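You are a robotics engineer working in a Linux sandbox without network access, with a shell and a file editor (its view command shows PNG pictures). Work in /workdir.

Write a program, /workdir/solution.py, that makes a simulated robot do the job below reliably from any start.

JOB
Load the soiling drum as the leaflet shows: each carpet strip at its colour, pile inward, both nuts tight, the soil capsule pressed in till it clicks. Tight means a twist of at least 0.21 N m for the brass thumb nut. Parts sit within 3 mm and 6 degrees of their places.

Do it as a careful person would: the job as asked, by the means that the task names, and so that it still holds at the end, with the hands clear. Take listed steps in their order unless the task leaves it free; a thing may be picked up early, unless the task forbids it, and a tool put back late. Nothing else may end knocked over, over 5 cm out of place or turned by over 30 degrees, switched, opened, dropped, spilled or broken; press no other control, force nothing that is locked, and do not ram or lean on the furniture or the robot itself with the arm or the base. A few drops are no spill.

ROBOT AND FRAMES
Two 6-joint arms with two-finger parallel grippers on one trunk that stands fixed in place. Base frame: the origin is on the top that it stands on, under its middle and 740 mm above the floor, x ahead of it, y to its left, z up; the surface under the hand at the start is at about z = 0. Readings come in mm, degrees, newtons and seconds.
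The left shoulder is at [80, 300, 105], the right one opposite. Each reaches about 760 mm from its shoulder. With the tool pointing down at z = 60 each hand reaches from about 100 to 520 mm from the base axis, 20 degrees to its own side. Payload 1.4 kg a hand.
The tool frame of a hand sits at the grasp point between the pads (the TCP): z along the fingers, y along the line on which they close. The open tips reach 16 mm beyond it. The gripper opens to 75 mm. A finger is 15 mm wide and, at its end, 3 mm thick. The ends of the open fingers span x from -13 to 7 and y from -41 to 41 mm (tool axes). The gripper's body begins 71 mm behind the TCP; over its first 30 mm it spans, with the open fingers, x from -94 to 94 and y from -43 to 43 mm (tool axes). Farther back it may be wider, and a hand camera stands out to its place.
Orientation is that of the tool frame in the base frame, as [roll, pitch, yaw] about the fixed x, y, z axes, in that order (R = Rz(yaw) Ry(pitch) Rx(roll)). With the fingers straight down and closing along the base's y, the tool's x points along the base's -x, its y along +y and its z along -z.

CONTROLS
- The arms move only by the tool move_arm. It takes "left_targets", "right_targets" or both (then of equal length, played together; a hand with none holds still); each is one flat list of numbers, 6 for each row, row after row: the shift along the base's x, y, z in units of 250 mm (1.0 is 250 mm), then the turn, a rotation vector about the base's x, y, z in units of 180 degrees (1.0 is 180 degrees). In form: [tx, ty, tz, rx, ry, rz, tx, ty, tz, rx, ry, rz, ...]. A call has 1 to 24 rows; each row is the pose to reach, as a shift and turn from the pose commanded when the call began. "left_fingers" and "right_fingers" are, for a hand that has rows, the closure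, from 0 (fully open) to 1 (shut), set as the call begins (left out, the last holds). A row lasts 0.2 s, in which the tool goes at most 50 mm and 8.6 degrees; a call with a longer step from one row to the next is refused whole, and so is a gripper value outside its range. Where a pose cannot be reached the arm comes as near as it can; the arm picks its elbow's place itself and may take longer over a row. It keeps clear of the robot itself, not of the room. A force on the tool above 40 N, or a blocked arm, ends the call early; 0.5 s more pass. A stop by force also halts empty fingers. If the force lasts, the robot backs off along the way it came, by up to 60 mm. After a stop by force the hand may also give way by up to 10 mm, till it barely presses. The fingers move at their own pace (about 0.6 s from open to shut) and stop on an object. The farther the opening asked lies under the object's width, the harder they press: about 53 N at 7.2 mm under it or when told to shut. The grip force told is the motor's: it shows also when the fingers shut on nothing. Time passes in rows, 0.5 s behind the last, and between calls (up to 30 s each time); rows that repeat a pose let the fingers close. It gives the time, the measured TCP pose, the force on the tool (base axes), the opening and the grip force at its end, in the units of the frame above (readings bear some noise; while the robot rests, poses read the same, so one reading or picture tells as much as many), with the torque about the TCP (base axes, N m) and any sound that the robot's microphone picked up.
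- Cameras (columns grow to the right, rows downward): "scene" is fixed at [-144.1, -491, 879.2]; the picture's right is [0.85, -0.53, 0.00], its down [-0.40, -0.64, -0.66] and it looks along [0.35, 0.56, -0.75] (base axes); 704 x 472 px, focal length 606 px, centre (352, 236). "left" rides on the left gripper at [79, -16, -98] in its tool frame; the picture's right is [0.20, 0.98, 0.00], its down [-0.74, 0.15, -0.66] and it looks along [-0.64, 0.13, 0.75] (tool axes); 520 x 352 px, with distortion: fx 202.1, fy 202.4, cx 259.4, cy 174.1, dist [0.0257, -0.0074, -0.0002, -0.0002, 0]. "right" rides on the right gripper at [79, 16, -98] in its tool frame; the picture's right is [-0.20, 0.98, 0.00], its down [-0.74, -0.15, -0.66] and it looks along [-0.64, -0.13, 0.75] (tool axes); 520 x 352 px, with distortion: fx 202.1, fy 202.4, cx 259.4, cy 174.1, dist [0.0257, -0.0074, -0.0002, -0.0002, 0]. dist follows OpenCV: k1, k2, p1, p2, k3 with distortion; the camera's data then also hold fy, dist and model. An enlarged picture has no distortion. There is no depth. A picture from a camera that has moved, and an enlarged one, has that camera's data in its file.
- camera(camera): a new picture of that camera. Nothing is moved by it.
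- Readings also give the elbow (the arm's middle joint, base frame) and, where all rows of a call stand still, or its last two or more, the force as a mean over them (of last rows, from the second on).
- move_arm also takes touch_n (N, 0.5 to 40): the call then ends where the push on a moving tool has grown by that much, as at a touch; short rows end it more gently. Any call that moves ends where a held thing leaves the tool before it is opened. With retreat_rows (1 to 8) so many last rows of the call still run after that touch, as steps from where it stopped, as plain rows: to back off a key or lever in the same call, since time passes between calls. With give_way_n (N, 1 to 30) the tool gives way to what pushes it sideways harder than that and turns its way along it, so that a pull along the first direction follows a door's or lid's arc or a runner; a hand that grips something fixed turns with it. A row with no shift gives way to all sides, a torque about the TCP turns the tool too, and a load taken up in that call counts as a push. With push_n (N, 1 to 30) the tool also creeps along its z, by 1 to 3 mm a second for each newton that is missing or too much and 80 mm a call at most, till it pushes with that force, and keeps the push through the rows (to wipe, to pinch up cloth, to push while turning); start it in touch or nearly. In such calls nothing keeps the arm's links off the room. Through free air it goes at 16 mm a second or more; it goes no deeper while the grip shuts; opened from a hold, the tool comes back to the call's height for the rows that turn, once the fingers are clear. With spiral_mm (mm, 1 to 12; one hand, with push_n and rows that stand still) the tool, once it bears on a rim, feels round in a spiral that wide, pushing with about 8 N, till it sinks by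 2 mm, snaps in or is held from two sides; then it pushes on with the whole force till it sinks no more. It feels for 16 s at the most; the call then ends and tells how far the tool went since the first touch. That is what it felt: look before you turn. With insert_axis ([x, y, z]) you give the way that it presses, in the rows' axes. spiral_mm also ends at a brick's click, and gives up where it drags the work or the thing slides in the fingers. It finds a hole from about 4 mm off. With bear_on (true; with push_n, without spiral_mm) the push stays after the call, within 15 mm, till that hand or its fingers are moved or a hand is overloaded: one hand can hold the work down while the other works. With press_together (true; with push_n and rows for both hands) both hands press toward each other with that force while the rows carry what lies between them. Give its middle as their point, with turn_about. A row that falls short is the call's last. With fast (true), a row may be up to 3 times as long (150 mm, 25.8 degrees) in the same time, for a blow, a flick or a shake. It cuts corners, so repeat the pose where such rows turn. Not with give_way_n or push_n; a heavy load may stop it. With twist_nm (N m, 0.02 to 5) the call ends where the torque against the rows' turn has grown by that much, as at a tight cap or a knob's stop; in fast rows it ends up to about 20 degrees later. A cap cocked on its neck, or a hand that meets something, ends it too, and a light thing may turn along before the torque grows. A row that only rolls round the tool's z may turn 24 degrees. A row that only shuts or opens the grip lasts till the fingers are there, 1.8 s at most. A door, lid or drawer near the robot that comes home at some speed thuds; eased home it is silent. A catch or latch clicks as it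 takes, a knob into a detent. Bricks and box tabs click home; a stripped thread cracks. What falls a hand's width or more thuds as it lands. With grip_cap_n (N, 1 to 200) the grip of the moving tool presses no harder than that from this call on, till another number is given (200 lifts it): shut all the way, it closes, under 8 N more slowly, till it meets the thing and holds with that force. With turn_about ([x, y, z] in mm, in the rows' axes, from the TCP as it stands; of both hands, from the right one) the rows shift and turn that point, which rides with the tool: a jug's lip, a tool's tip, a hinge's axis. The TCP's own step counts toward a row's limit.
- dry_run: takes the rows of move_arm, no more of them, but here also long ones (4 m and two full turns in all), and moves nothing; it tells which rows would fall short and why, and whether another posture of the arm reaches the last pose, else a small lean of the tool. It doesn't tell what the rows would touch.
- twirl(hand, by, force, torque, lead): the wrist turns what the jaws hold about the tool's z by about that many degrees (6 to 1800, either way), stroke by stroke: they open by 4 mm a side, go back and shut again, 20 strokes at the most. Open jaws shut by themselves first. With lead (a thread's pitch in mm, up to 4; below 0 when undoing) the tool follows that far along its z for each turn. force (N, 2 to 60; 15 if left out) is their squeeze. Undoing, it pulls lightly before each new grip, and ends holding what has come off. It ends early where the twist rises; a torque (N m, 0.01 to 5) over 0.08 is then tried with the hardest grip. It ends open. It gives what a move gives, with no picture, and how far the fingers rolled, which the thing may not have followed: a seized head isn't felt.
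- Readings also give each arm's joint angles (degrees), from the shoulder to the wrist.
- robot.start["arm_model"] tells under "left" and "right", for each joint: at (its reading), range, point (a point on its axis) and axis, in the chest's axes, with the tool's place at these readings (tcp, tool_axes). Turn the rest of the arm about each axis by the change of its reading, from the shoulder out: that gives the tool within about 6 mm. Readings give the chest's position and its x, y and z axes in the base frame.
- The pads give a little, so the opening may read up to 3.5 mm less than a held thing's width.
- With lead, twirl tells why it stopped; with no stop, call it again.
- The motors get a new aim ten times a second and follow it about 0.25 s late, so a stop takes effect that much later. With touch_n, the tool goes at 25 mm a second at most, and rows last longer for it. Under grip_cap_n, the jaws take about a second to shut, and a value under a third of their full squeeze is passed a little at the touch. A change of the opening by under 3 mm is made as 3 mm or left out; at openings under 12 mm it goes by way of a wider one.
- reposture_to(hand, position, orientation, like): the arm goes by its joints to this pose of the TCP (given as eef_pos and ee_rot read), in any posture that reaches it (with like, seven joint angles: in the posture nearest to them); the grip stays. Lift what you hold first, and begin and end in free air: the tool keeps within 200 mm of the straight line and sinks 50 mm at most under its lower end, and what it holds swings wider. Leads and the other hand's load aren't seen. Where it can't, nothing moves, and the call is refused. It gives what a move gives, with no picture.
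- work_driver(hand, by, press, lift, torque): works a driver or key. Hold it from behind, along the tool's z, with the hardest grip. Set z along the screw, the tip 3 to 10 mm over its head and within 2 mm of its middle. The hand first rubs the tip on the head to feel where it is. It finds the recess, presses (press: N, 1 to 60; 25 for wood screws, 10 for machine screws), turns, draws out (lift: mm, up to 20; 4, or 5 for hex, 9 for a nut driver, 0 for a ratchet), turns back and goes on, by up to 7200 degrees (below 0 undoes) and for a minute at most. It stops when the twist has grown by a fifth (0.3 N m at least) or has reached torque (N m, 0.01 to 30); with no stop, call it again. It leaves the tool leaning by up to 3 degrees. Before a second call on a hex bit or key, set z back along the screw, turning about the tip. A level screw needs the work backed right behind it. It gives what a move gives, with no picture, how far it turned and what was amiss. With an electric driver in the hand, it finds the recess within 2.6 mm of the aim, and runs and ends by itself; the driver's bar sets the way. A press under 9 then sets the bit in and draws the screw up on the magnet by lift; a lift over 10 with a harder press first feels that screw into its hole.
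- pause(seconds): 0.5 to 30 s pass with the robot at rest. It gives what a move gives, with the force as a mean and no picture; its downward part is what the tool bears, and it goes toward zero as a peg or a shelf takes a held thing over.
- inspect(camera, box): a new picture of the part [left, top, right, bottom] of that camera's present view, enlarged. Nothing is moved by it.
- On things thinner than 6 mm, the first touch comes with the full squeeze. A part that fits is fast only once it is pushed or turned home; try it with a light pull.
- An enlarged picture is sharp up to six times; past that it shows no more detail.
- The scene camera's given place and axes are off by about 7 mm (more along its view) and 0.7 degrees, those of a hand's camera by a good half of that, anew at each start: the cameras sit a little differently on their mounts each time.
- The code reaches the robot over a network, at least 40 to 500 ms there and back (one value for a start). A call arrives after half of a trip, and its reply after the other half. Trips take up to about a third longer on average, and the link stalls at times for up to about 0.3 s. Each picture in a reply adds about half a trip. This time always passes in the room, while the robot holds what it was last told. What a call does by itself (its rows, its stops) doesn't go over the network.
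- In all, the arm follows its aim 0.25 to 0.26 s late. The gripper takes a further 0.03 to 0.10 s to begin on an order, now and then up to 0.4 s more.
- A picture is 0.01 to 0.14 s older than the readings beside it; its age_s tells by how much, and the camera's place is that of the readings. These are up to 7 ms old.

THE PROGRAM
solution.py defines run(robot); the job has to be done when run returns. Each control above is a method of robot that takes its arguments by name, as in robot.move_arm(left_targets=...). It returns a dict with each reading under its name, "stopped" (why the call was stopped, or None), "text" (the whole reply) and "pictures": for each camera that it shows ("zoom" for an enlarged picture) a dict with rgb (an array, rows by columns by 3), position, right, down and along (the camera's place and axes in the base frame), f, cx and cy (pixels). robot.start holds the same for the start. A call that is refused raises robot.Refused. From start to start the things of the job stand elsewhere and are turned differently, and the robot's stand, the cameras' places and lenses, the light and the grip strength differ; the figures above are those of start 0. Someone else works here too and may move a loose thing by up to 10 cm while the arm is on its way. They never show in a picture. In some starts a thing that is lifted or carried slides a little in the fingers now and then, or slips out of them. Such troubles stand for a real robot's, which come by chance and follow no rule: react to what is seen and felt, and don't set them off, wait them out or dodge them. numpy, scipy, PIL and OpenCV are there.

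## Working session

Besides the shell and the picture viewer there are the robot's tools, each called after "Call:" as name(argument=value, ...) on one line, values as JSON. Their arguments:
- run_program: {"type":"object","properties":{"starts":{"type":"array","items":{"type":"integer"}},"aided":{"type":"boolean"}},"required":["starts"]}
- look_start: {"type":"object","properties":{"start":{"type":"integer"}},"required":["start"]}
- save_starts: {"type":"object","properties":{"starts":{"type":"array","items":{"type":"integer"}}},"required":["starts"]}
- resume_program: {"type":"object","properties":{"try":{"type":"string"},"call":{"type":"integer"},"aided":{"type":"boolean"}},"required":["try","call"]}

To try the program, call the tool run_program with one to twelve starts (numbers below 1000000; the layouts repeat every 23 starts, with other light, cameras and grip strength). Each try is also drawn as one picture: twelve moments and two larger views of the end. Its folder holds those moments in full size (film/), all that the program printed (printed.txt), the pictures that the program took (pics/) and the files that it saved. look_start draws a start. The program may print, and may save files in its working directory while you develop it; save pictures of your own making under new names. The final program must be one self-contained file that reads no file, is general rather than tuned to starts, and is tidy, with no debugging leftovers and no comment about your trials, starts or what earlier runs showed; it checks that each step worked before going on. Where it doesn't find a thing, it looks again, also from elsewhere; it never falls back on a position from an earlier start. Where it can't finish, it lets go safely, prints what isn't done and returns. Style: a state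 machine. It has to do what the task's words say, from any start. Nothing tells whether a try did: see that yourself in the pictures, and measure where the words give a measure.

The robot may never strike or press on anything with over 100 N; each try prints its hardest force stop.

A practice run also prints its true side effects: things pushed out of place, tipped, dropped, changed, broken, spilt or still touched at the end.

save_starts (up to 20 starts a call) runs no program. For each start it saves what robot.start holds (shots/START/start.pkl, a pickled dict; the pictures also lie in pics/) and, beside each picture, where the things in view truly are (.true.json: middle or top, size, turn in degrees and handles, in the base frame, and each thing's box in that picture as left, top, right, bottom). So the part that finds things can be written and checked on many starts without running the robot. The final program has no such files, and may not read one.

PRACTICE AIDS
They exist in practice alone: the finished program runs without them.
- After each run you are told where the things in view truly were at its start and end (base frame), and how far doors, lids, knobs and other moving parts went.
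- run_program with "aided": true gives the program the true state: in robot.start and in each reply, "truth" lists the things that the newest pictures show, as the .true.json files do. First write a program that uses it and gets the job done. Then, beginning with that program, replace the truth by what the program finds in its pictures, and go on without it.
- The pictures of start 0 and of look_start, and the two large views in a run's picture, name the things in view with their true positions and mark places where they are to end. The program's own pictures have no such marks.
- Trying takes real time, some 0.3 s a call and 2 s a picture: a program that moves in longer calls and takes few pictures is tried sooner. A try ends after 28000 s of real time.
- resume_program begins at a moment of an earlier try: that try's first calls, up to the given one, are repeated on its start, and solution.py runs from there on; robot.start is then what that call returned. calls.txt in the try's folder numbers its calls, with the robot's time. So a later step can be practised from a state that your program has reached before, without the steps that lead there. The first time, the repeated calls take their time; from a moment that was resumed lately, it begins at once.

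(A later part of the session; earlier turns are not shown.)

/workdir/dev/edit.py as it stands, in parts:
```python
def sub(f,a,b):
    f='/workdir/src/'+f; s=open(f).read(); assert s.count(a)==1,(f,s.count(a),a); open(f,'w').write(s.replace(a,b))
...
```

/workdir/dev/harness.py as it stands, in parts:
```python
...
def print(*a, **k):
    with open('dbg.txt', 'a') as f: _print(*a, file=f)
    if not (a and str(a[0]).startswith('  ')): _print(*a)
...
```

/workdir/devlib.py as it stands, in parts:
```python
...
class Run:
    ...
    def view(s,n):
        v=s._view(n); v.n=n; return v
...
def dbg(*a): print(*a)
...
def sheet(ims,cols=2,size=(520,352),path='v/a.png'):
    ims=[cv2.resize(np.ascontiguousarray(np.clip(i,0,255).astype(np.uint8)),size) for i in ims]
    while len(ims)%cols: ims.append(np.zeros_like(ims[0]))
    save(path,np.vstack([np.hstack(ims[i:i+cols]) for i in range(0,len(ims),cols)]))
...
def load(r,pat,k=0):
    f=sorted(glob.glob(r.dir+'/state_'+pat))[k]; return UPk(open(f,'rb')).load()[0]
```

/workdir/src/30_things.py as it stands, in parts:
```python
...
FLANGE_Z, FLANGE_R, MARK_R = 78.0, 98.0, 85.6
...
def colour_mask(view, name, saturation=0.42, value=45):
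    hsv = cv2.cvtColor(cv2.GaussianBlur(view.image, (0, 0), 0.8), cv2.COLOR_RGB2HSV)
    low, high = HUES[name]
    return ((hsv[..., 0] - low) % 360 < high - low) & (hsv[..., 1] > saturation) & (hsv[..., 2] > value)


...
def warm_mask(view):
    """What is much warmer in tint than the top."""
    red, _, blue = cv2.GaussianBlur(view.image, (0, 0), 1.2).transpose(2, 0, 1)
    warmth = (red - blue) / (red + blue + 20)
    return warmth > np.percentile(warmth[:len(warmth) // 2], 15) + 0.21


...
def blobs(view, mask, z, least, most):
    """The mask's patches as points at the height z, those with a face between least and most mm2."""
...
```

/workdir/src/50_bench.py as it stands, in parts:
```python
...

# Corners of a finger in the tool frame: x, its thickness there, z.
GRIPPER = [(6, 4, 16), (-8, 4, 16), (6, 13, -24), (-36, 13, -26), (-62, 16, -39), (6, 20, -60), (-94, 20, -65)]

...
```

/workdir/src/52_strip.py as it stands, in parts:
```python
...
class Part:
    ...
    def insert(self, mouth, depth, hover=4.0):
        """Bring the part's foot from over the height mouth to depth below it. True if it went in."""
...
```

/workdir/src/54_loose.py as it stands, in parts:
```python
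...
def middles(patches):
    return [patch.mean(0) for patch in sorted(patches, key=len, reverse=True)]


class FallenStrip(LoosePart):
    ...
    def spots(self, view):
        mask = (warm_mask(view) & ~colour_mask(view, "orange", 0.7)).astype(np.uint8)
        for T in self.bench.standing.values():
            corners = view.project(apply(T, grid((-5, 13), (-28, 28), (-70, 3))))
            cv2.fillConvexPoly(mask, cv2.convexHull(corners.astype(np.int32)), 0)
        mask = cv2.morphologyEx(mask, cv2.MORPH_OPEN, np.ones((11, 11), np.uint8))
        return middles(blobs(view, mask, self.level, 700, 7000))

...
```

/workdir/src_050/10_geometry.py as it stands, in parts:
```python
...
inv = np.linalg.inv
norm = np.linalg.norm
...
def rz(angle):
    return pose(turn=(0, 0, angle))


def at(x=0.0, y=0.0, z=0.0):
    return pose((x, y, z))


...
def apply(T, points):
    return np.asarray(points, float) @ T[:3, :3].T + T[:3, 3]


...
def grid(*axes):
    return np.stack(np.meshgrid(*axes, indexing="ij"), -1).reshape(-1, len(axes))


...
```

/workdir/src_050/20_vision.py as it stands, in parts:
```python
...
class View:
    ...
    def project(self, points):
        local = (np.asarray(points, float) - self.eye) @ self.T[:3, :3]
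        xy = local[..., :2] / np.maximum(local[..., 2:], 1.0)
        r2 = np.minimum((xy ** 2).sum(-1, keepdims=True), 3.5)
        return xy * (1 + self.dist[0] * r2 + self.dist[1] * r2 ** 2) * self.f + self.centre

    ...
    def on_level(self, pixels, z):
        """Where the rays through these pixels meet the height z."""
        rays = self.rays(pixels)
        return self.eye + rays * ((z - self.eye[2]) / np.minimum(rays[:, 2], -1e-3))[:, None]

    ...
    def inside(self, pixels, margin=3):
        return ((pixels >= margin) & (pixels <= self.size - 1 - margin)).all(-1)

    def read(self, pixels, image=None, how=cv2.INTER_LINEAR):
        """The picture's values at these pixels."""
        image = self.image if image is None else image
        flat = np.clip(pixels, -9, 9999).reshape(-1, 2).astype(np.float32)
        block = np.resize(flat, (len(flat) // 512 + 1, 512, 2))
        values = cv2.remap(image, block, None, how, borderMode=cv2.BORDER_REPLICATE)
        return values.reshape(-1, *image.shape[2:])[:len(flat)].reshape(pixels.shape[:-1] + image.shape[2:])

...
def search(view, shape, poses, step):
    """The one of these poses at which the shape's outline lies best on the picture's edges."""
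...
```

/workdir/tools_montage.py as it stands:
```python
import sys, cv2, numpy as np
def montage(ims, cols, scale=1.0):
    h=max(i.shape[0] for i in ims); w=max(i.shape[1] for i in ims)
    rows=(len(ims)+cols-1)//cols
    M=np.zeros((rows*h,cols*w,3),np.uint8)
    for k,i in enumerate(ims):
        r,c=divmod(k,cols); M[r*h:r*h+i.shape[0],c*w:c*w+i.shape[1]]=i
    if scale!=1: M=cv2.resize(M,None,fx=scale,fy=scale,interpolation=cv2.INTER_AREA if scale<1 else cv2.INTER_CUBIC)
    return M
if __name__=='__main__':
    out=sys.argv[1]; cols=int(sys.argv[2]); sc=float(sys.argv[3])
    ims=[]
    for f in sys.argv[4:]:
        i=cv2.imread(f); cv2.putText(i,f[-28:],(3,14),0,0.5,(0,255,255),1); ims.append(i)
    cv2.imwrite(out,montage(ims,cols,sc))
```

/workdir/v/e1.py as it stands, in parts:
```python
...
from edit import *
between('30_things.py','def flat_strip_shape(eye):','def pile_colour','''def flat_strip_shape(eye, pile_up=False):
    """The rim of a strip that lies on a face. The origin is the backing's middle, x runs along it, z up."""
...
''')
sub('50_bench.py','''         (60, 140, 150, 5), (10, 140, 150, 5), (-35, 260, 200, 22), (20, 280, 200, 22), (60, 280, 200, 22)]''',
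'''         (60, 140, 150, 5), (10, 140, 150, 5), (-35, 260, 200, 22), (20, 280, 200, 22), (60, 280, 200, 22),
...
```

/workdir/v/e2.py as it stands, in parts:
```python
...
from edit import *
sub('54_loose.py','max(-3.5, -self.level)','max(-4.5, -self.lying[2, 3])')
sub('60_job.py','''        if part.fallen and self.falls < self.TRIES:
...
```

View /workdir/v/a.png

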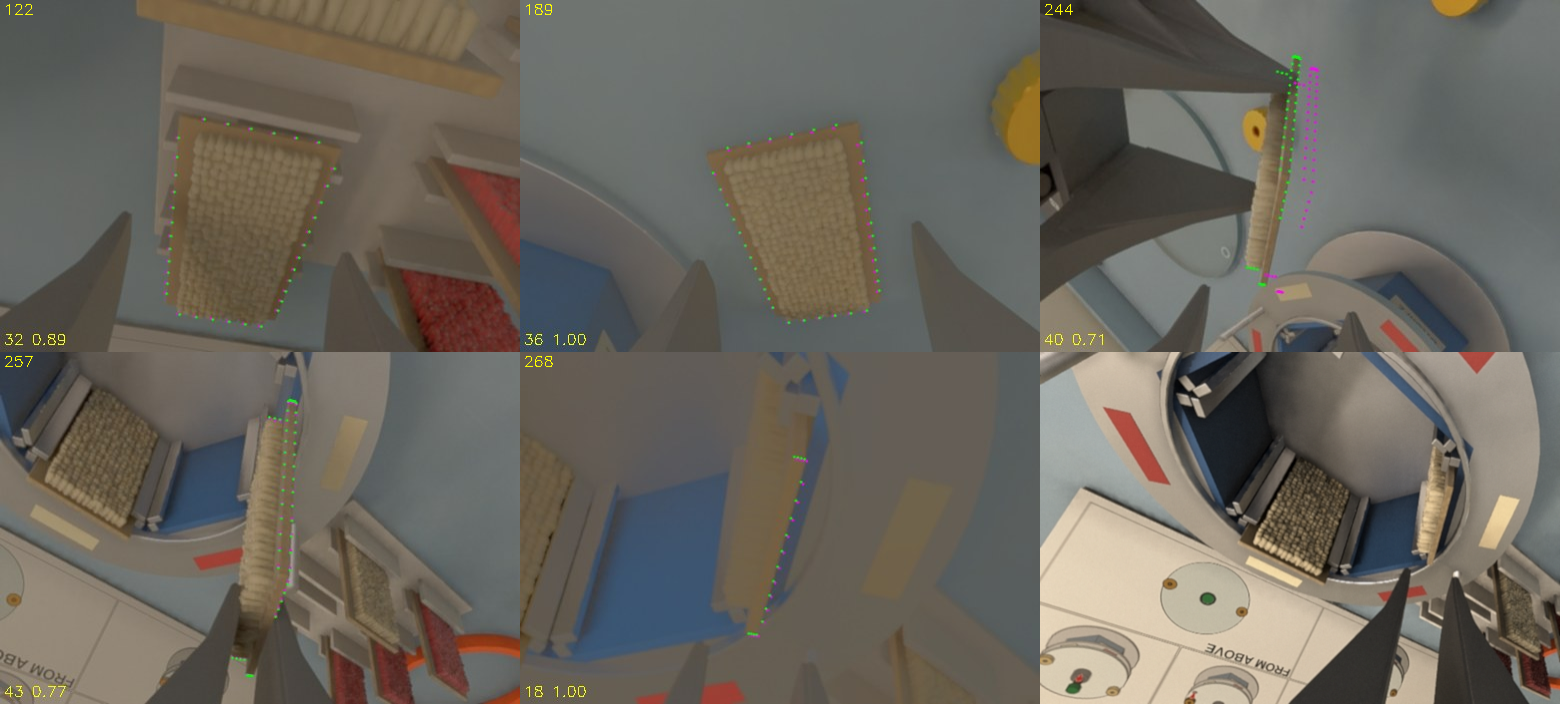

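```bash
cd /workdir && rm -f v/a.png && python3 - <<'E'
from devlib import *
r=Run('053_start428')
ns=[n for n in sorted(r.meta) if 155<n<183]; print(ns)
ims=[]
for n in ns[:3]+ns[-2:-1]:
    v=r.view(n); ims.append(v.image)
    red,_,blue=cv2.GaussianBlur(v.image,(0,0),1.2).transpose(2,0,1); w=(red-blue)/(red+blue+20)
    u=v.project(np.array([151,72,9.5])); 
    print(n,u,np.percentile(w[:176],15),v.read(u[None],w), v.read(u[None]))
    ims.append(np.dstack([warm_mask(v)*255,colour_mask(v,'orange',0.7)*255,w*0]))
sheet(ims,4,(390,264))
E
```

```text
[159, 161, 163, 165, 167, 169, 171, 173, 175, 177, 181, 182]
159 [297.07  96.44] -0.019803127 [0.19] [[143.41 124.41  92.57]]
161 [227.48 151.43] -0.020371825 [0.2] [[142.52 121.76  90.49]]
163 [185.93  66.7 ] -0.020757023 [0.19] [[167.03 145.7  111.39]]
181 [311.    74.94] -0.023533957 [0.19] [[156.5  137.56 103.62]]
```

View /workdir/v/a.png

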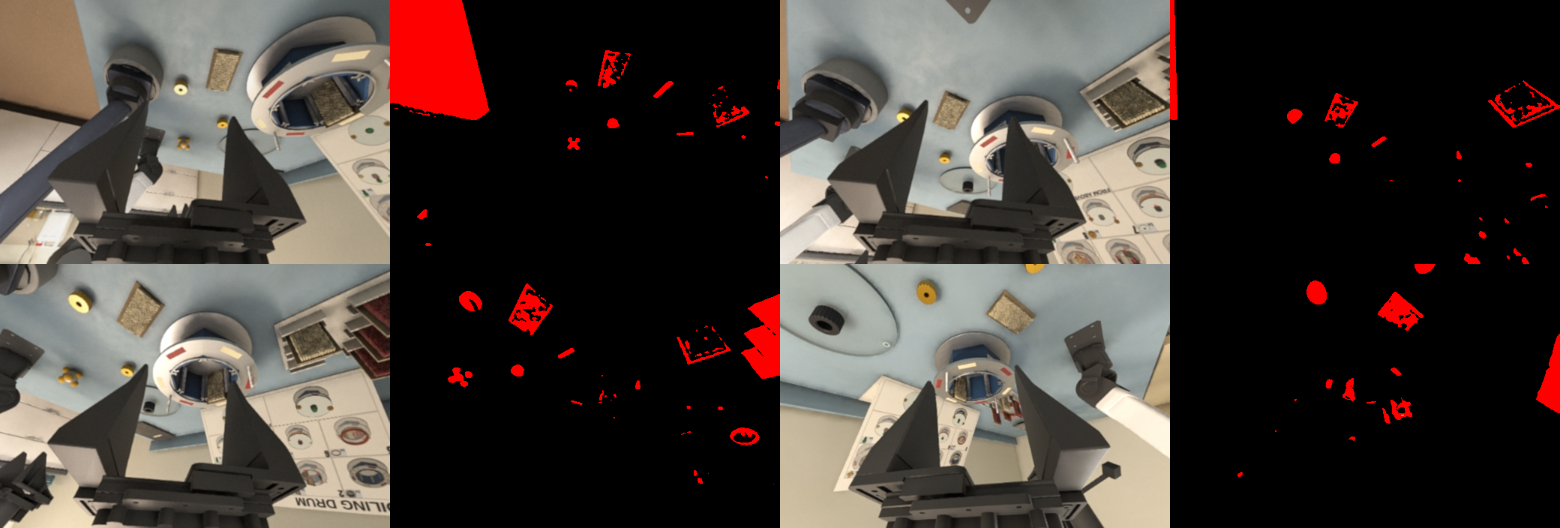

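```bash
cd /workdir && cat > v/flat2.py <<'E'
from devlib import *
import re,collections
data=[]
for s in (421,423,424,428,429,430,431):
    r=Run('050_start%d'%s)
    L=[l for l in open(r.dir+'/dbg.txt') if 'VIEW' in l]
    for i in range(0,len(L),4):
      j=load(r,'*dropped*',i//4); M=at(295,110)@inv(j.bench.drum)
      for k in range(4):
        n=int(re.search(r'\[(\d+)',L[i+k])[1]); v=r.view(n)
        tr=[t for t in r.log if t[0]=='call' and t[1]==n][0][4]['truth']
        st=[inv(M)@at(*o['centre'][:2],91)@rz(180) for o in tr if 'strip' in o['name'] and o['tilt']<4 and o['centre'][1]>250]
        fl=[apply(inv(M),o['centre']) for o in tr if 'strip' in o['name'] and 55<o['tilt']]
        data.append((s,n,v,st,fl,j.bench.drum))
for th in (0.12,0.14,0.16,0.18,0.21):
  for op in (7,11):
    hit=tot=fa=0; miss=[]
    for s,n,v,st,fl,drum in data:
        red,_,blue=cv2.GaussianBlur(v.image,(0,0),1.2).transpose(2,0,1); w=(red-blue)/(red+blue+20)
        mask=((w>np.percentile(w[:176],15)+th)&~colour_mask(v,'orange',0.7)).astype(np.uint8)
        for T in st: cv2.fillConvexPoly(mask,cv2.convexHull(v.project(apply(T,grid((-5,13),(-28,28),(-70,3)))).astype(np.int32)),0)
        mask=cv2.morphologyEx(mask,cv2.MORPH_OPEN,np.ones((op,op),np.uint8))
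        sp=[p for p in middles(blobs(v,mask,9.5,700,7000)) if norm(p[:2]-drum[:2,3])>FLANGE_R]
        good=set()
        for f in fl:
            if not v.inside(v.project(f[None]),25).all(): continue
            g=v.on_level(v.project(f),9.5)[0]; tot+=1
            d=[k for k,p in enumerate(sp[:4]) if np.abs(p-g).max()<24]
            hit+=bool(d); good|=set(d)
            if not d: miss.append((s,n))
        fa+=len(sp)-len(good)
    print(th,op,hit,tot,fa,miss if th==0.16 else '')
E
python3 -c "exec(open('v/flat2.py').read())"
```

```text
0.12 7 12 66 129 
0.12 11 15 66 71 
0.14 7 45 66 78 
0.14 11 47 66 51 
0.16 7 49 66 45 [(423, 162), (423, 166), (423, 166), (424, 134), (424, 134), (424, 136), (424, 136), (424, 138), (424, 138), (424, 140), (424, 140), (429, 67), (430, 67), (431, 159), (431, 161), (431, 163), (431, 165)]
0.16 11 48 66 41 [(423, 162), (423, 166), (423, 166), (424, 134), (424, 134), (424, 136), (424, 136), (424, 138), (424, 138), (424, 140), (424, 140), (429, 67), (429, 170), (430, 67), (431, 159), (431, 161), (431, 163), (431, 165)]
0.18 7 49 66 44 
0.18 11 50 66 43 
0.21 7 38 66 30 
0.21 11 41 66 33 
```

```bash
cd /workdir && python3 - <<'E'
import sys; sys.path.insert(0,'dev')
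from edit import *
sub('30_things.py','15) + 0.21','15) + 0.175')
sub('54_loose.py','np.ones((11, 11), np.uint8)','np.ones((9, 9), np.uint8)')
sub('50_bench.py','''# Corners of a finger in the tool frame: x, its thickness there, z.
GRIPPER = [(6, 4, 16), (-8, 4, 16), (6, 13, -24), (-36, 13, -26), (-62, 16, -39), (6, 20, -60), (-94, 20, -65)]''',
'''# Points of a finger in the tool frame: x, its thickness there, z.
GRIPPER = [(6, 4, 16), (-8, 4, 16), (6, 13, -24), (-36, 13, -26), (-62, 16, -39),
           (6, 20, -60), (-27, 20, -62), (-60, 20, -63), (-94, 20, -65)]''')
E
python3 build.py dropstrip
```

```text
(no output)
```

Call:
run_program(starts=[432,433,434,435,436,437,438,439,440,441], aided=true)

```text
start 432: the program ran to its end; ended at 445 s after 318 calls; force stops 0; side effects: none; picture: runs/054_start432/film.png
truly, at the start (base frame, mm): cream carpet strip middle [312.0, 285.0, 48.0], turned -90.0 degrees; red carpet strip middle [312.0, 375.0, 48.0], turned -90.0 degrees; cream carpet strip middle [358.0, 285.0, 48.0], turned -90.0 degrees; red carpet strip middle [358.0, 375.0, 48.0], turned -90.0 degrees; cream carpet strip middle [404.0, 285.0, 48.0], turned -90.0 degrees; red carpet strip middle [404.0, 375.0, 48.0], turned -90.0 degrees; studded tumbler middle [112.0, -163.0, 19.0], turned -83.0 degrees; orange seal ring middle [380.0, 523.0, 8.0], turned -96.0 degrees; clear drum lid middle [374.0, -133.0, 17.0], turned -89.0 degrees; brass thumb nut middle [93.0, 34.0, 10.0], turned -75.0 degrees; brass thumb nut middle [203.0, -28.0, 10.0], turned -123.0 degrees; soil capsule middle [240.0, 440.0, 34.0], turned -90.0 degrees; notebook middle [575.0, -370.0, 7.0], turned -86.0 degrees; soiling drum middle [295.0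, 110.0, 61.0], turned -90.0 degrees; leaflet middle [588.0, 110.0, 133.0], turned -90.0 degrees
truly, at the end (base frame, mm): cream carpet strip middle [317.0, 266.0, 44.0], turned -77.0 degrees; red carpet strip middle [312.0, 375.0, 48.0], turned -90.0 degrees; cream carpet strip middle [269.0, 154.0, 49.0], turned 29.0 degrees; red carpet strip middle [358.0, 375.0, 48.0], turned -90.0 degrees; cream carpet strip middle [346.0, 110.0, 49.0], turned -90.0 degrees; red carpet strip middle [385.0, 376.0, 62.0], turned -90.0 degrees; studded tumbler middle [112.0, -163.0, 19.0], turned -83.0 degrees; orange seal ring middle [380.0, 523.0, 8.0], turned -96.0 degrees; clear drum lid middle [374.0, -133.0, 17.0], turned -89.0 degrees; brass thumb nut middle [93.0, 34.0, 10.0], turned -75.0 degrees; brass thumb nut middle [203.0, -28.0, 10.0], turned -123.0 degrees; soil capsule middle [240.0, 440.0, 34.0], turned -90.0 degrees; soiling drum middle [295.0, 110.0, 61.0], turned -90.0 degrees; notebook middle [575.0, -370.0, 7.0], turned -86.0 degrees; leaflet middle [588.0, 110.0, 133.0], turned -90.0 degrees
DROP cream strip 3 0.02
cream strip 3, place: dropped
DROP red strip 1 -34.81
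red strip 1, place: dropped
red strip 1, check: it is not in its place
red strip 1, find: it is not in the rack
red strip 1, find_fallen: it is not found
red strip 1, check: it is not in its place
red strip 1, find: it is not in the rack
red strip 1, find_fallen: it is not found
Not done: red strip 1, red strip 2, red strip 3, tumbler, seal ring, lid, thumb nut 1, thumb nut 2, soil capsule
real 680 s cpu 57 s calls 318 robot 445 s

start 433: the program ran to its end; ended at 439 s after 280 calls; force stops 0; side effects: none; picture: runs/054_start433/film.png
truly, at the start (base frame, mm): cream carpet strip middle [312.0, 285.0, 48.0], turned -90.0 degrees; red carpet strip middle [312.0, 375.0, 48.0], turned -90.0 degrees; cream carpet strip middle [358.0, 285.0, 48.0], turned -90.0 degrees; red carpet strip middle [358.0, 375.0, 48.0], turned -90.0 degrees; cream carpet strip middle [404.0, 285.0, 48.0], turned -90.0 degrees; red carpet strip middle [404.0, 375.0, 48.0], turned -90.0 degrees; studded tumbler middle [149.0, -141.0, 19.0], turned -74.0 degrees; orange seal ring middle [470.0, 517.0, 8.0], turned -85.0 degrees; clear drum lid middle [370.0, -158.0, 17.0], turned -93.0 degrees; brass thumb nut middle [226.0, -93.0, 10.0], turned -76.0 degrees; brass thumb nut middle [183.0, -34.0, 10.0], turned -110.0 degrees; soil capsule middle [240.0, 440.0, 34.0], turned -90.0 degrees; notebook middle [575.0, -370.0, 7.0], turned -86.0 degrees; soiling drum middle [295.0, 110.0, 61.0], turned -90.0 degrees; leaflet middle [588.0, 83.0, 133.0], turned -90.0 degrees
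truly, at the end (base frame, mm): red carpet strip middle [352.0, 376.0, 33.0], turned -90.0 degrees; red carpet strip middle [320.0, 65.0, 49.0], turned -150.0 degrees; studded tumbler middle [149.0, -141.0, 19.0], turned -74.0 degrees; orange seal ring middle [470.0, 517.0, 8.0], turned -85.0 degrees; clear drum lid middle [370.0, -158.0, 17.0], turned -93.0 degrees; brass thumb nut middle [226.0, -93.0, 10.0], turned -76.0 degrees; brass thumb nut middle [183.0, -34.0, 10.0], turned -110.0 degrees; soil capsule middle [240.0, 440.0, 34.0], turned -90.0 degrees; soiling drum middle [295.0, 110.0, 61.0], turned -90.0 degrees; notebook middle [575.0, -370.0, 7.0], turned -86.0 degrees
DROP cream strip 2 -22.72
cream strip 2, place: dropped
cream strip 2, check: it is not in its place
DROP red strip 3 -34.37
red strip 3, place: dropped
red strip 3, check: it is not in its place
red strip 3, find: it is not in the rack
red strip 3, draw_out: there is no free place to draw it to
red strip 3, find: it cannot be gripped where it lies
red strip 3, find: it cannot be gripped where it lies
red strip 3, find: it cannot be gripped where it lies
red strip 3, find: it cannot be gripped where it lies
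red strip 3, find: it cannot be gripped where it lies
red strip 3, find: it cannot be gripped where it lies
Not done: red strip 3, tumbler, seal ring, lid, thumb nut 1, thumb nut 2, soil capsule
real 610 s cpu 28 s calls 280 robot 439 s

start 434: the program ran to its end; ended at 347 s after 231 calls; force stops 0; side effects: none; picture: runs/054_start434/film.png
truly, at the start (base frame, mm): cream carpet strip middle [312.0, 285.0, 48.0], turned -90.0 degrees; red carpet strip middle [312.0, 375.0, 48.0], turned -90.0 degrees; cream carpet strip middle [358.0, 285.0, 48.0], turned -90.0 degrees; red carpet strip middle [358.0, 375.0, 48.0], turned -90.0 degrees; cream carpet strip middle [404.0, 285.0, 48.0], turned -90.0 degrees; red carpet strip middle [404.0, 375.0, 48.0], turned -90.0 degrees; studded tumbler middle [125.0, -185.0, 19.0], turned -99.0 degrees; orange seal ring middle [315.0, 567.0, 8.0], turned -92.0 degrees; clear drum lid middle [365.0, -140.0, 17.0], turned -90.0 degrees; brass thumb nut middle [200.0, -58.0, 10.0], turned -106.0 degrees; brass thumb nut middle [147.0, -90.0, 10.0], turned -51.0 degrees; soil capsule middle [240.0, 440.0, 34.0], turned -90.0 degrees; leaflet middle [563.0, 201.0, 133.0], turned -90.0 degrees; notebook middle [575.0, -370.0, 7.0], turned -86.0 degrees; soiling drum middle [295.0, 110.0, 61.0], turned -90.0 degrees
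truly, at the end (base frame, mm): cream carpet strip middle [272.0, 77.0, 49.0], turned 151.0 degrees; red carpet strip middle [244.0, 111.0, 49.0], turned 90.0 degrees; cream carpet strip middle [269.0, 154.0, 49.0], turned 30.0 degrees; red carpet strip middle [321.0, 66.0, 49.0], turned -150.0 degrees; cream carpet strip middle [346.0, 110.0, 49.0], turned -90.0 degrees; red carpet strip middle [321.0, 154.0, 49.0], turned -30.0 degrees; studded tumbler middle [125.0, -185.0, 19.0], turned -99.0 degrees; orange seal ring middle [315.0, 567.0, 8.0], turned -92.0 degrees; clear drum lid middle [365.0, -140.0, 17.0], turned -90.0 degrees; brass thumb nut middle [200.0, -58.0, 10.0], turned -106.0 degrees; brass thumb nut middle [147.0, -90.0, 10.0], turned -51.0 degrees; soil capsule middle [240.0, 440.0, 34.0], turned -90.0 degrees; soiling drum middle [295.0, 110.0, 61.0], turned -90.0 degrees; leaflet middle [563.0, 201.0, 133.0], turned -90.0 degrees; notebook middle [575.0, -370.0, 7.0], turned -86.0 degrees
DROP cream strip 3 0.12
cream strip 3, place: dropped
DROP red strip 3 -48.03
red strip 3, place: dropped
red strip 3, check: it is not in its place
DONE red strip 3
real 523 s cpu 23 s calls 231 robot 346 s

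start 435: the program ran to its end; ended at 250 s after 169 calls; force stops 0; side effects: none; picture: runs/054_start435/film.png
truly, at the start (base frame, mm): cream carpet strip middle [312.0, 285.0, 48.0], turned -90.0 degrees; red carpet strip middle [312.0, 375.0, 48.0], turned -90.0 degrees; cream carpet strip middle [358.0, 285.0, 48.0], turned -90.0 degrees; red carpet strip middle [358.0, 375.0, 48.0], turned -90.0 degrees; cream carpet strip middle [404.0, 285.0, 48.0], turned -90.0 degrees; red carpet strip middle [404.0, 375.0, 48.0], turned -90.0 degrees; studded tumbler middle [137.0, -224.0, 19.0], turned -91.0 degrees; orange seal ring middle [389.0, 564.0, 8.0], turned -94.0 degrees; clear drum lid middle [365.0, -140.0, 17.0], turned -90.0 degrees; brass thumb nut middle [156.0, -25.0, 10.0], turned -57.0 degrees; brass thumb nut middle [108.0, -109.0, 10.0], turned -98.0 degrees; soil capsule middle [240.0, 440.0, 34.0], turned -90.0 degrees; notebook middle [575.0, -370.0, 7.0], turned -86.0 degrees; soiling drum middle [295.0, 110.0, 61.0], turned -90.0 degrees; leaflet middle [584.0, 117.0, 133.0], turned -88.0 degrees
truly, at the end (base frame, mm): cream carpet strip middle [269.0, 66.0, 49.0], turned 150.0 degrees; red carpet strip middle [312.0, 375.0, 48.0], turned -90.0 degrees; cream carpet strip middle [358.0, 290.0, 48.0], turned -90.0 degrees; red carpet strip middle [358.0, 375.0, 48.0], turned -90.0 degrees; cream carpet strip middle [346.0, 110.0, 49.0], turned -90.0 degrees; red carpet strip middle [417.0, 432.0, 8.0], turned -114.0 degrees; orange seal ring middle [389.0, 564.0, 8.0], turned -94.0 degrees; clear drum lid middle [365.0, -140.0, 17.0], turned -90.0 degrees; brass thumb nut middle [156.0, -25.0, 10.0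], turned -57.0 degrees; brass thumb nut middle [108.0, -109.0, 10.0], turned -98.0 degrees; soil capsule middle [240.0, 440.0, 34.0], turned -90.0 degrees; soiling drum middle [295.0, 110.0, 61.0], turned -90.0 degrees; notebook middle [575.0, -370.0, 7.0], turned -86.0 degrees; leaflet middle [584.0, 117.0, 133.0], turned -88.0 degrees
DROP cream strip 2 -8.97
cream strip 2, place: dropped
DROP red strip 1 0.03
red strip 1, place: dropped
red strip 1, check: it is not in its place
red strip 1, find: it is not in the rack
red strip 1, find_fallen: it cannot be gripped where it lies
red strip 1, check: it is not in its place
red strip 1, find: it is not in the rack
red strip 1, find_fallen: it cannot be gripped where it lies
Not done: red strip 1, red strip 2, red strip 3, tumbler, seal ring, lid, thumb nut 1, thumb nut 2, soil capsule
real 426 s cpu 20 s calls 169 robot 250 s

start 436: the program ran to its end; ended at 484 s after 286 calls; force stops 0; side effects: none; picture: runs/054_start436/film.png
truly, at the start (base frame, mm): cream carpet strip middle [312.0, 285.0, 48.0], turned -90.0 degrees; red carpet strip middle [312.0, 375.0, 48.0], turned -90.0 degrees; cream carpet strip middle [358.0, 285.0, 48.0], turned -90.0 degrees; red carpet strip middle [358.0, 375.0, 48.0], turned -90.0 degrees; cream carpet strip middle [404.0, 285.0, 48.0], turned -90.0 degrees; red carpet strip middle [404.0, 375.0, 48.0], turned -90.0 degrees; studded tumbler middle [208.0, -227.0, 19.0], turned -63.0 degrees; orange seal ring middle [440.0, 520.0, 8.0], turned -81.0 degrees; clear drum lid middle [365.0, -140.0, 17.0], turned -90.0 degrees; brass thumb nut middle [126.0, 26.0, 10.0], turned -94.0 degrees; brass thumb nut middle [139.0, -116.0, 10.0], turned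 -106.0 degrees; soil capsule middle [240.0, 440.0, 34.0], turned -90.0 degrees; notebook middle [575.0, -370.0, 7.0], turned -86.0 degrees; soiling drum middle [295.0, 110.0, 61.0], turned -90.0 degrees; leaflet middle [579.0, 113.0, 133.0], turned -90.0 degrees
truly, at the end (base frame, mm): cream carpet strip middle [269.0, 66.0, 49.0], turned 150.0 degrees; red carpet strip middle [310.0, 338.0, 33.0], turned -162.0 degrees; cream carpet strip middle [244.0, 110.0, 49.0], turned -90.0 degrees; red carpet strip middle [320.0, 65.0, 49.0], turned -150.0 degrees; cream carpet strip middle [346.0, 110.0, 49.0], turned -90.0 degrees; red carpet strip middle [320.0, 154.0, 49.0], turned -30.0 degrees; studded tumbler middle [208.0, -227.0, 19.0], turned -63.0 degrees; orange seal ring middle [440.0, 520.0, 8.0], turned -81.0 degrees; clear drum lid middle [365.0, -140.0, 17.0], turned -90.0 degrees; brass thumb nut middle [126.0, 26.0, 10.0], turned -94.0 degrees; brass thumb nut middle [139.0, -116.0, 10.0], turned -106.0 degrees; soil capsule middle [240.0, 440.0, 34.0], turned -90.0 degrees; soiling drum middle [295.0, 110.0, 61.0], turned -90.0 degrees; notebook middle [575.0, -370.0, 7.0], turned -86.0 degrees; leaflet middle [579.0, 113.0, 133.0], turned -90.0 degrees
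DROP cream strip 2 -34.83
cream strip 2, place: dropped
DROP red strip 3 0.27
red strip 3, place: dropped
red strip 3, check: it is not in its place
red strip 3, find: it is not in the rack
DONE red strip 3
real 676 s cpu 30 s calls 286 robot 484 s

start 437: the program ran to its end; ended at 454 s after 333 calls; force stops 0; side effects: none; picture: runs/054_start437/film.png
truly, at the start (base frame, mm): cream carpet strip middle [312.0, 285.0, 48.0], turned -90.0 degrees; red carpet strip middle [312.0, 375.0, 48.0], turned -90.0 degrees; cream carpet strip middle [358.0, 285.0, 48.0], turned -90.0 degrees; red carpet strip middle [358.0, 375.0, 48.0], turned -90.0 degrees; cream carpet strip middle [404.0, 285.0, 48.0], turned -90.0 degrees; red carpet strip middle [404.0, 375.0, 48.0], turned -90.0 degrees; studded tumbler middle [182.0, -219.0, 19.0], turned -75.0 degrees; orange seal ring middle [385.0, 550.0, 8.0], turned -78.0 degrees; clear drum lid middle [365.0, -140.0, 17.0], turned -90.0 degrees; brass thumb nut middle [187.0, -66.0, 10.0], turned -84.0 degrees; brass thumb nut middle [127.0, -92.0, 10.0], turned -62.0 degrees; soil capsule middle [240.0, 440.0, 34.0], turned -90.0 degrees; leaflet middle [557.0, 214.0, 133.0], turned -91.0 degrees; notebook middle [575.0, -370.0, 7.0], turned -86.0 degrees; soiling drum middle [295.0, 110.0, 61.0], turned -90.0 degrees
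truly, at the end (base frame, mm): cream carpet strip middle [269.0, 66.0, 49.0], turned 150.0 degrees; red carpet strip middle [312.0, 375.0, 48.0], turned -90.0 degrees; cream carpet strip middle [270.0, 155.0, 49.0], turned 30.0 degrees; red carpet strip middle [373.0, 428.0, 24.0], turned -180.0 degrees; cream carpet strip middle [408.0, 221.0, 8.0], turned -109.0 degrees; red carpet strip middle [320.0, 155.0, 49.0], turned -30.0 degrees; studded tumbler middle [182.0, -219.0, 19.0], turned -75.0 degrees; orange seal ring middle [385.0, 550.0, 8.0], turned -78.0 degrees; clear drum lid middle [365.0, -140.0, 17.0], turned -90.0 degrees; soil capsule middle [240.0, 440.0, 34.0], turned -90.0 degrees; soiling drum middle [295.0, 110.0, 61.0], turned -90.0 degrees; leaflet middle [557.0, 214.0, 133.0], turned -91.0 degrees; notebook middle [575.0, -370.0, 7.0], turned -86.0 degrees
DROP cream strip 1 0.18
cream strip 1, place: dropped
cream strip 1, check: it is not in its place
cream strip 1, find: it is not in the rack
cream strip 1, draw_out: there is no free place to draw it to
cream strip 1, find: it cannot be gripped where it lies
cream strip 1, draw_out: there is no free place to draw it to
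cream strip 1, draw_out: there is no free place to draw it to
cream strip 1, draw_out: there is no free place to draw it to
cream strip 1, find: it cannot be gripped where it lies
cream strip 1, draw_out: there is no free place to draw it to
GIVEN UP cream strip 1
DROP red strip 2 0.06
red strip 2, place: dropped
DONE red strip 2
real 651 s cpu 29 s calls 333 robot 453 s

start 438: the program ran to its end; ended at 534 s after 332 calls; force stops 0; side effects: none; picture: runs/054_start438/film.png
truly, at the start (base frame, mm): cream carpet strip middle [312.0, 285.0, 48.0], turned -90.0 degrees; red carpet strip middle [312.0, 375.0, 48.0], turned -90.0 degrees; cream carpet strip middle [358.0, 285.0, 48.0], turned -90.0 degrees; red carpet strip middle [358.0, 375.0, 48.0], turned -90.0 degrees; cream carpet strip middle [404.0, 285.0, 48.0], turned -90.0 degrees; red carpet strip middle [404.0, 375.0, 48.0], turned -90.0 degrees; studded tumbler middle [125.0, -109.0, 19.0], turned -118.0 degrees; orange seal ring middle [383.0, 538.0, 8.0], turned -92.0 degrees; clear drum lid middle [374.0, -139.0, 17.0], turned -91.0 degrees; brass thumb nut middle [138.0, 39.0, 10.0], turned -102.0 degrees; brass thumb nut middle [239.0, -129.0, 10.0], turned -107.0 degrees; soil capsule middle [240.0, 440.0, 34.0], turned -90.0 degrees; notebook middle [575.0, -370.0, 7.0], turned -86.0 degrees; soiling drum middle [295.0, 110.0, 61.0], turned -90.0 degrees; leaflet middle [588.0, 110.0, 133.0], turned -90.0 degrees
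truly, at the end (base frame, mm): cream carpet strip middle [269.0, 66.0, 49.0], turned 151.0 degrees; red carpet strip middle [312.0, 375.0, 48.0], turned -90.0 degrees; cream carpet strip middle [329.0, 238.0, 27.0], turned -46.0 degrees; red carpet strip middle [358.0, 375.0, 48.0], turned -90.0 degrees; cream carpet strip middle [346.0, 109.0, 49.0], turned -90.0 degrees; red carpet strip middle [426.0, 430.0, 10.0], turned -105.0 degrees; studded tumbler middle [125.0, -109.0, 19.0], turned -118.0 degrees; orange seal ring middle [383.0, 538.0, 8.0], turned -92.0 degrees; clear drum lid middle [374.0, -139.0, 17.0], turned -91.0 degrees; brass thumb nut middle [138.0, 39.0, 10.0], turned -102.0 degrees; soil capsule middle [240.0, 440.0, 34.0], turned -90.0 degrees; soiling drum middle [295.0, 110.0, 61.0], turned -90.0 degrees; notebook middle [575.0, -370.0, 7.0], turned -86.0 degrees; leaflet middle [588.0, 110.0, 133.0], turned -90.0 degrees
DROP cream strip 2 0.05
cream strip 2, place: dropped
cream strip 2, check: it is not in its place
cream strip 2, find: it is not in the rack
cream strip 2, find_fallen: it cannot be gripped where it lies
cream strip 2, check: it is not in its place
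cream strip 2, find: it is not in the rack
cream strip 2, find_fallen: it cannot be gripped where it lies
GIVEN UP cream strip 2
DROP red strip 1 0.02
red strip 1, place: dropped
red strip 1, check: it is not in its place
red strip 1, find: it is not in the rack
red strip 1, draw_out: the fingers met something
red strip 1, draw_out: the grip missed
red strip 1, find: it cannot be gripped where it lies
red strip 1, draw_out: the fingers met something
red strip 1, find: it cannot be gripped where it lies
red strip 1, find: it cannot be gripped where it lies
red strip 1, find: it cannot be gripped where it lies
Not done: red strip 1, red strip 2, red strip 3, tumbler, seal ring, lid, thumb nut 1, thumb nut 2, soil capsule
real 737 s cpu 43 s calls 332 robot 534 s

start 439: the program ran to its end; ended at 745 s after 482 calls; force stops 3, the hardest at 40 N; side effects: none; picture: runs/054_start439/film.png
truly, at the start (base frame, mm): cream carpet strip middle [312.0, 285.0, 48.0], turned -90.0 degrees; red carpet strip middle [312.0, 375.0, 48.0], turned -90.0 degrees; cream carpet strip middle [358.0, 285.0, 48.0], turned -90.0 degrees; red carpet strip middle [358.0, 375.0, 48.0], turned -90.0 degrees; cream carpet strip middle [404.0, 285.0, 48.0], turned -90.0 degrees; red carpet strip middle [404.0, 375.0, 48.0], turned -90.0 degrees; studded tumbler middle [121.0, -130.0, 19.0], turned -123.0 degrees; orange seal ring middle [265.0, 565.0, 8.0], turned -104.0 degrees; clear drum lid middle [367.0, -151.0, 17.0], turned -89.0 degrees; brass thumb nut middle [157.0, 48.0, 10.0], turned -60.0 degrees; brass thumb nut middle [207.0, -136.0, 10.0], turned -109.0 degrees; soil capsule middle [240.0, 440.0, 34.0], turned -90.0 degrees; notebook middle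 [575.0, -370.0, 7.0], turned -86.0 degrees; soiling drum middle [295.0, 110.0, 61.0], turned -90.0 degrees; leaflet middle [585.0, 111.0, 133.0], turned -90.0 degrees
truly, at the end (base frame, mm): cream carpet strip middle [270.0, 66.0, 49.0], turned 150.0 degrees; red carpet strip middle [288.0, 442.0, 20.0], turned -146.0 degrees; cream carpet strip middle [244.0, 110.0, 49.0], turned -90.0 degrees; red carpet strip middle [320.0, 65.0, 49.0], turned -150.0 degrees; cream carpet strip middle [346.0, 110.0, 49.0], turned -90.0 degrees; red carpet strip middle [320.0, 155.0, 49.0], turned -30.0 degrees; studded tumbler middle [121.0, -130.0, 19.0], turned -123.0 degrees; orange seal ring middle [265.0, 565.0, 8.0], turned -104.0 degrees; clear drum lid middle [367.0, -151.0, 17.0], turned -89.0 degrees; brass thumb nut middle [157.0, 48.0, 10.0], turned -60.0 degrees; brass thumb nut middle [207.0, -136.0, 10.0], turned -109.0 degrees; soil capsule middle [240.0, 440.0, 34.0], turned -90.0 degrees; soiling drum middle [295.0, 110.0, 61.0], turned -90.0 degrees; notebook middle [575.0, -370.0, 7.0], turned -86.0 degrees; leaflet middle [590.0, 111.0, 133.0], turned -91.0 degrees
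DROP cream strip 2 -34.92
cream strip 2, place: dropped
cream strip 2, check: it is not in its place
cream strip 2, find: it is not in the rack
cream strip 2, draw_out: the grip missed
cream strip 2, draw_out: the grip missed
cream strip 2, draw_out: the grip missed
cream strip 2, draw_out: the grip missed
cream strip 2, draw_out: the grip missed
cream strip 2, draw_out: the grip missed
cream strip 2, draw_out: the grip missed
GIVEN UP cream strip 2
cream strip 3, find: the left arm was stopped on its way
DROP red strip 3 0.01
red strip 3, place: dropped
red strip 3, check: it is not in its place
red strip 3, find: it is not in the rack
DONE red strip 3
real 1001 s cpu 49 s calls 482 robot 744 s

start 440: the program ran to its end; ended at 331 s after 223 calls; force stops 0; side effects: none; picture: runs/054_start440/film.png
truly, at the start (base frame, mm): cream carpet strip middle [312.0, 285.0, 48.0], turned -90.0 degrees; red carpet strip middle [312.0, 375.0, 48.0], turned -90.0 degrees; cream carpet strip middle [358.0, 285.0, 48.0], turned -90.0 degrees; red carpet strip middle [358.0, 375.0, 48.0], turned -90.0 degrees; cream carpet strip middle [404.0, 285.0, 48.0], turned -90.0 degrees; red carpet strip middle [404.0, 375.0, 48.0], turned -90.0 degrees; studded tumbler middle [190.0, -215.0, 19.0], turned -87.0 degrees; orange seal ring middle [408.0, 562.0, 8.0], turned -112.0 degrees; clear drum lid middle [369.0, -165.0, 17.0], turned -92.0 degrees; brass thumb nut middle [117.0, -29.0, 10.0], turned -75.0 degrees; brass thumb nut middle [168.0, -89.0, 10.0], turned -63.0 degrees; soil capsule middle [240.0, 440.0, 34.0], turned -90.0 degrees; leaflet middle [558.0, 179.0, 133.0], turned -83.0 degrees; notebook middle [575.0, -370.0, 7.0], turned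 -86.0 degrees; soiling drum middle [295.0, 110.0, 61.0], turned -90.0 degrees
truly, at the end (base frame, mm): cream carpet strip middle [312.0, 285.0, 48.0], turned -90.0 degrees; red carpet strip middle [353.0, 375.0, 33.0], turned -90.0 degrees; cream carpet strip middle [269.0, 155.0, 49.0], turned 30.0 degrees; red carpet strip middle [321.0, 66.0, 49.0], turned -150.0 degrees; cream carpet strip middle [346.0, 110.0, 49.0], turned -90.0 degrees; red carpet strip middle [320.0, 154.0, 49.0], turned -30.0 degrees; studded tumbler middle [190.0, -215.0, 19.0], turned -87.0 degrees; orange seal ring middle [408.0, 562.0, 8.0], turned -112.0 degrees; clear drum lid middle [369.0, -165.0, 17.0], turned -92.0 degrees; brass thumb nut middle [117.0, -29.0, 10.0], turned -75.0 degrees; brass thumb nut middle [168.0, -89.0, 10.0], turned -63.0 degrees; soil capsule middle [240.0, 440.0, 34.0], turned -90.0 degrees; soiling drum middle [295.0, 110.0, 61.0], turned -90.0 degrees; leaflet middle [558.0, 179.0, 133.0], turned -83.0 degrees; notebook middle [575.0, -370.0, 7.0], turned -86.0 degrees
DROP cream strip 3 -40.38
cream strip 3, place: dropped
DROP red strip 3 -32.46
red strip 3, place: dropped
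red strip 3, check: it is not in its place
red strip 3, find: it is not in the rack
red strip 3, find_fallen: it cannot be gripped where it lies
red strip 3, check: it is not in its place
red strip 3, find: it is not in the rack
red strip 3, find_fallen: it cannot be gripped where it lies
Not done: red strip 3, tumbler, seal ring, lid, thumb nut 1, thumb nut 2, soil capsule
real 515 s cpu 23 s calls 223 robot 331 s

start 441: the program ran to its end; ended at 460 s after 249 calls; force stops 0; side effects: none; picture: runs/054_start441/film.png
truly, at the start (base frame, mm): cream carpet strip middle [312.0, 285.0, 48.0], turned -90.0 degrees; red carpet strip middle [312.0, 375.0, 48.0], turned -90.0 degrees; cream carpet strip middle [358.0, 285.0, 48.0], turned -90.0 degrees; red carpet strip middle [358.0, 375.0, 48.0], turned -90.0 degrees; cream carpet strip middle [404.0, 285.0, 48.0], turned -90.0 degrees; red carpet strip middle [404.0, 375.0, 48.0], turned -90.0 degrees; studded tumbler middle [141.0, -91.0, 19.0], turned -87.0 degrees; orange seal ring middle [399.0, 551.0, 8.0], turned -97.0 degrees; clear drum lid middle [369.0, -157.0, 17.0], turned -88.0 degrees; brass thumb nut middle [209.0, -22.0, 10.0], turned -74.0 degrees; brass thumb nut middle [204.0, -114.0, 10.0], turned -95.0 degrees; soil capsule middle [240.0, 440.0, 34.0], turned -90.0 degrees; notebook middle [575.0, -370.0, 7.0], turned -86.0 degrees; soiling drum middle [295.0, 110.0, 61.0], turned -90.0 degrees; leaflet middle [588.0, 110.0, 133.0], turned -90.0 degrees
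truly, at the end (base frame, mm): cream carpet strip middle [270.0, 65.0, 49.0], turned 150.0 degrees; red carpet strip middle [353.0, 372.0, 33.0], turned -92.0 degrees; cream carpet strip middle [270.0, 154.0, 49.0], turned 30.0 degrees; red carpet strip middle [320.0, 66.0, 49.0], turned -150.0 degrees; cream carpet strip middle [346.0, 111.0, 49.0], turned -90.0 degrees; red carpet strip middle [321.0, 154.0, 49.0], turned -30.0 degrees; studded tumbler middle [141.0, -91.0, 19.0], turned -87.0 degrees; orange seal ring middle [399.0, 551.0, 8.0], turned -97.0 degrees; clear drum lid middle [369.0, -157.0, 17.0], turned -88.0 degrees; brass thumb nut middle [209.0, -22.0, 10.0], turned -74.0 degrees; soil capsule middle [240.0, 440.0, 34.0], turned -90.0 degrees; soiling drum middle [295.0, 110.0, 61.0], turned -90.0 degrees; notebook middle [575.0, -370.0, 7.0], turned -86.0 degrees
DROP cream strip 1 -6.55
cream strip 1, place: dropped
cream strip 1, check: it is not in its place
DROP red strip 3 -3.31
red strip 3, place: dropped
red strip 3, check: it is not in its place
red strip 3, find: it is not in the rack
red strip 3, find_fallen: it cannot be gripped where it lies
red strip 3, check: it is not in its place
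red strip 3, find: it is not in the rack
red strip 3, find_fallen: it cannot be gripped where it lies
Not done: red strip 3, tumbler, seal ring, lid, thumb nut 1, thumb nut 2, soil capsule
real 625 s cpu 27 s calls 249 robot 459 s
```

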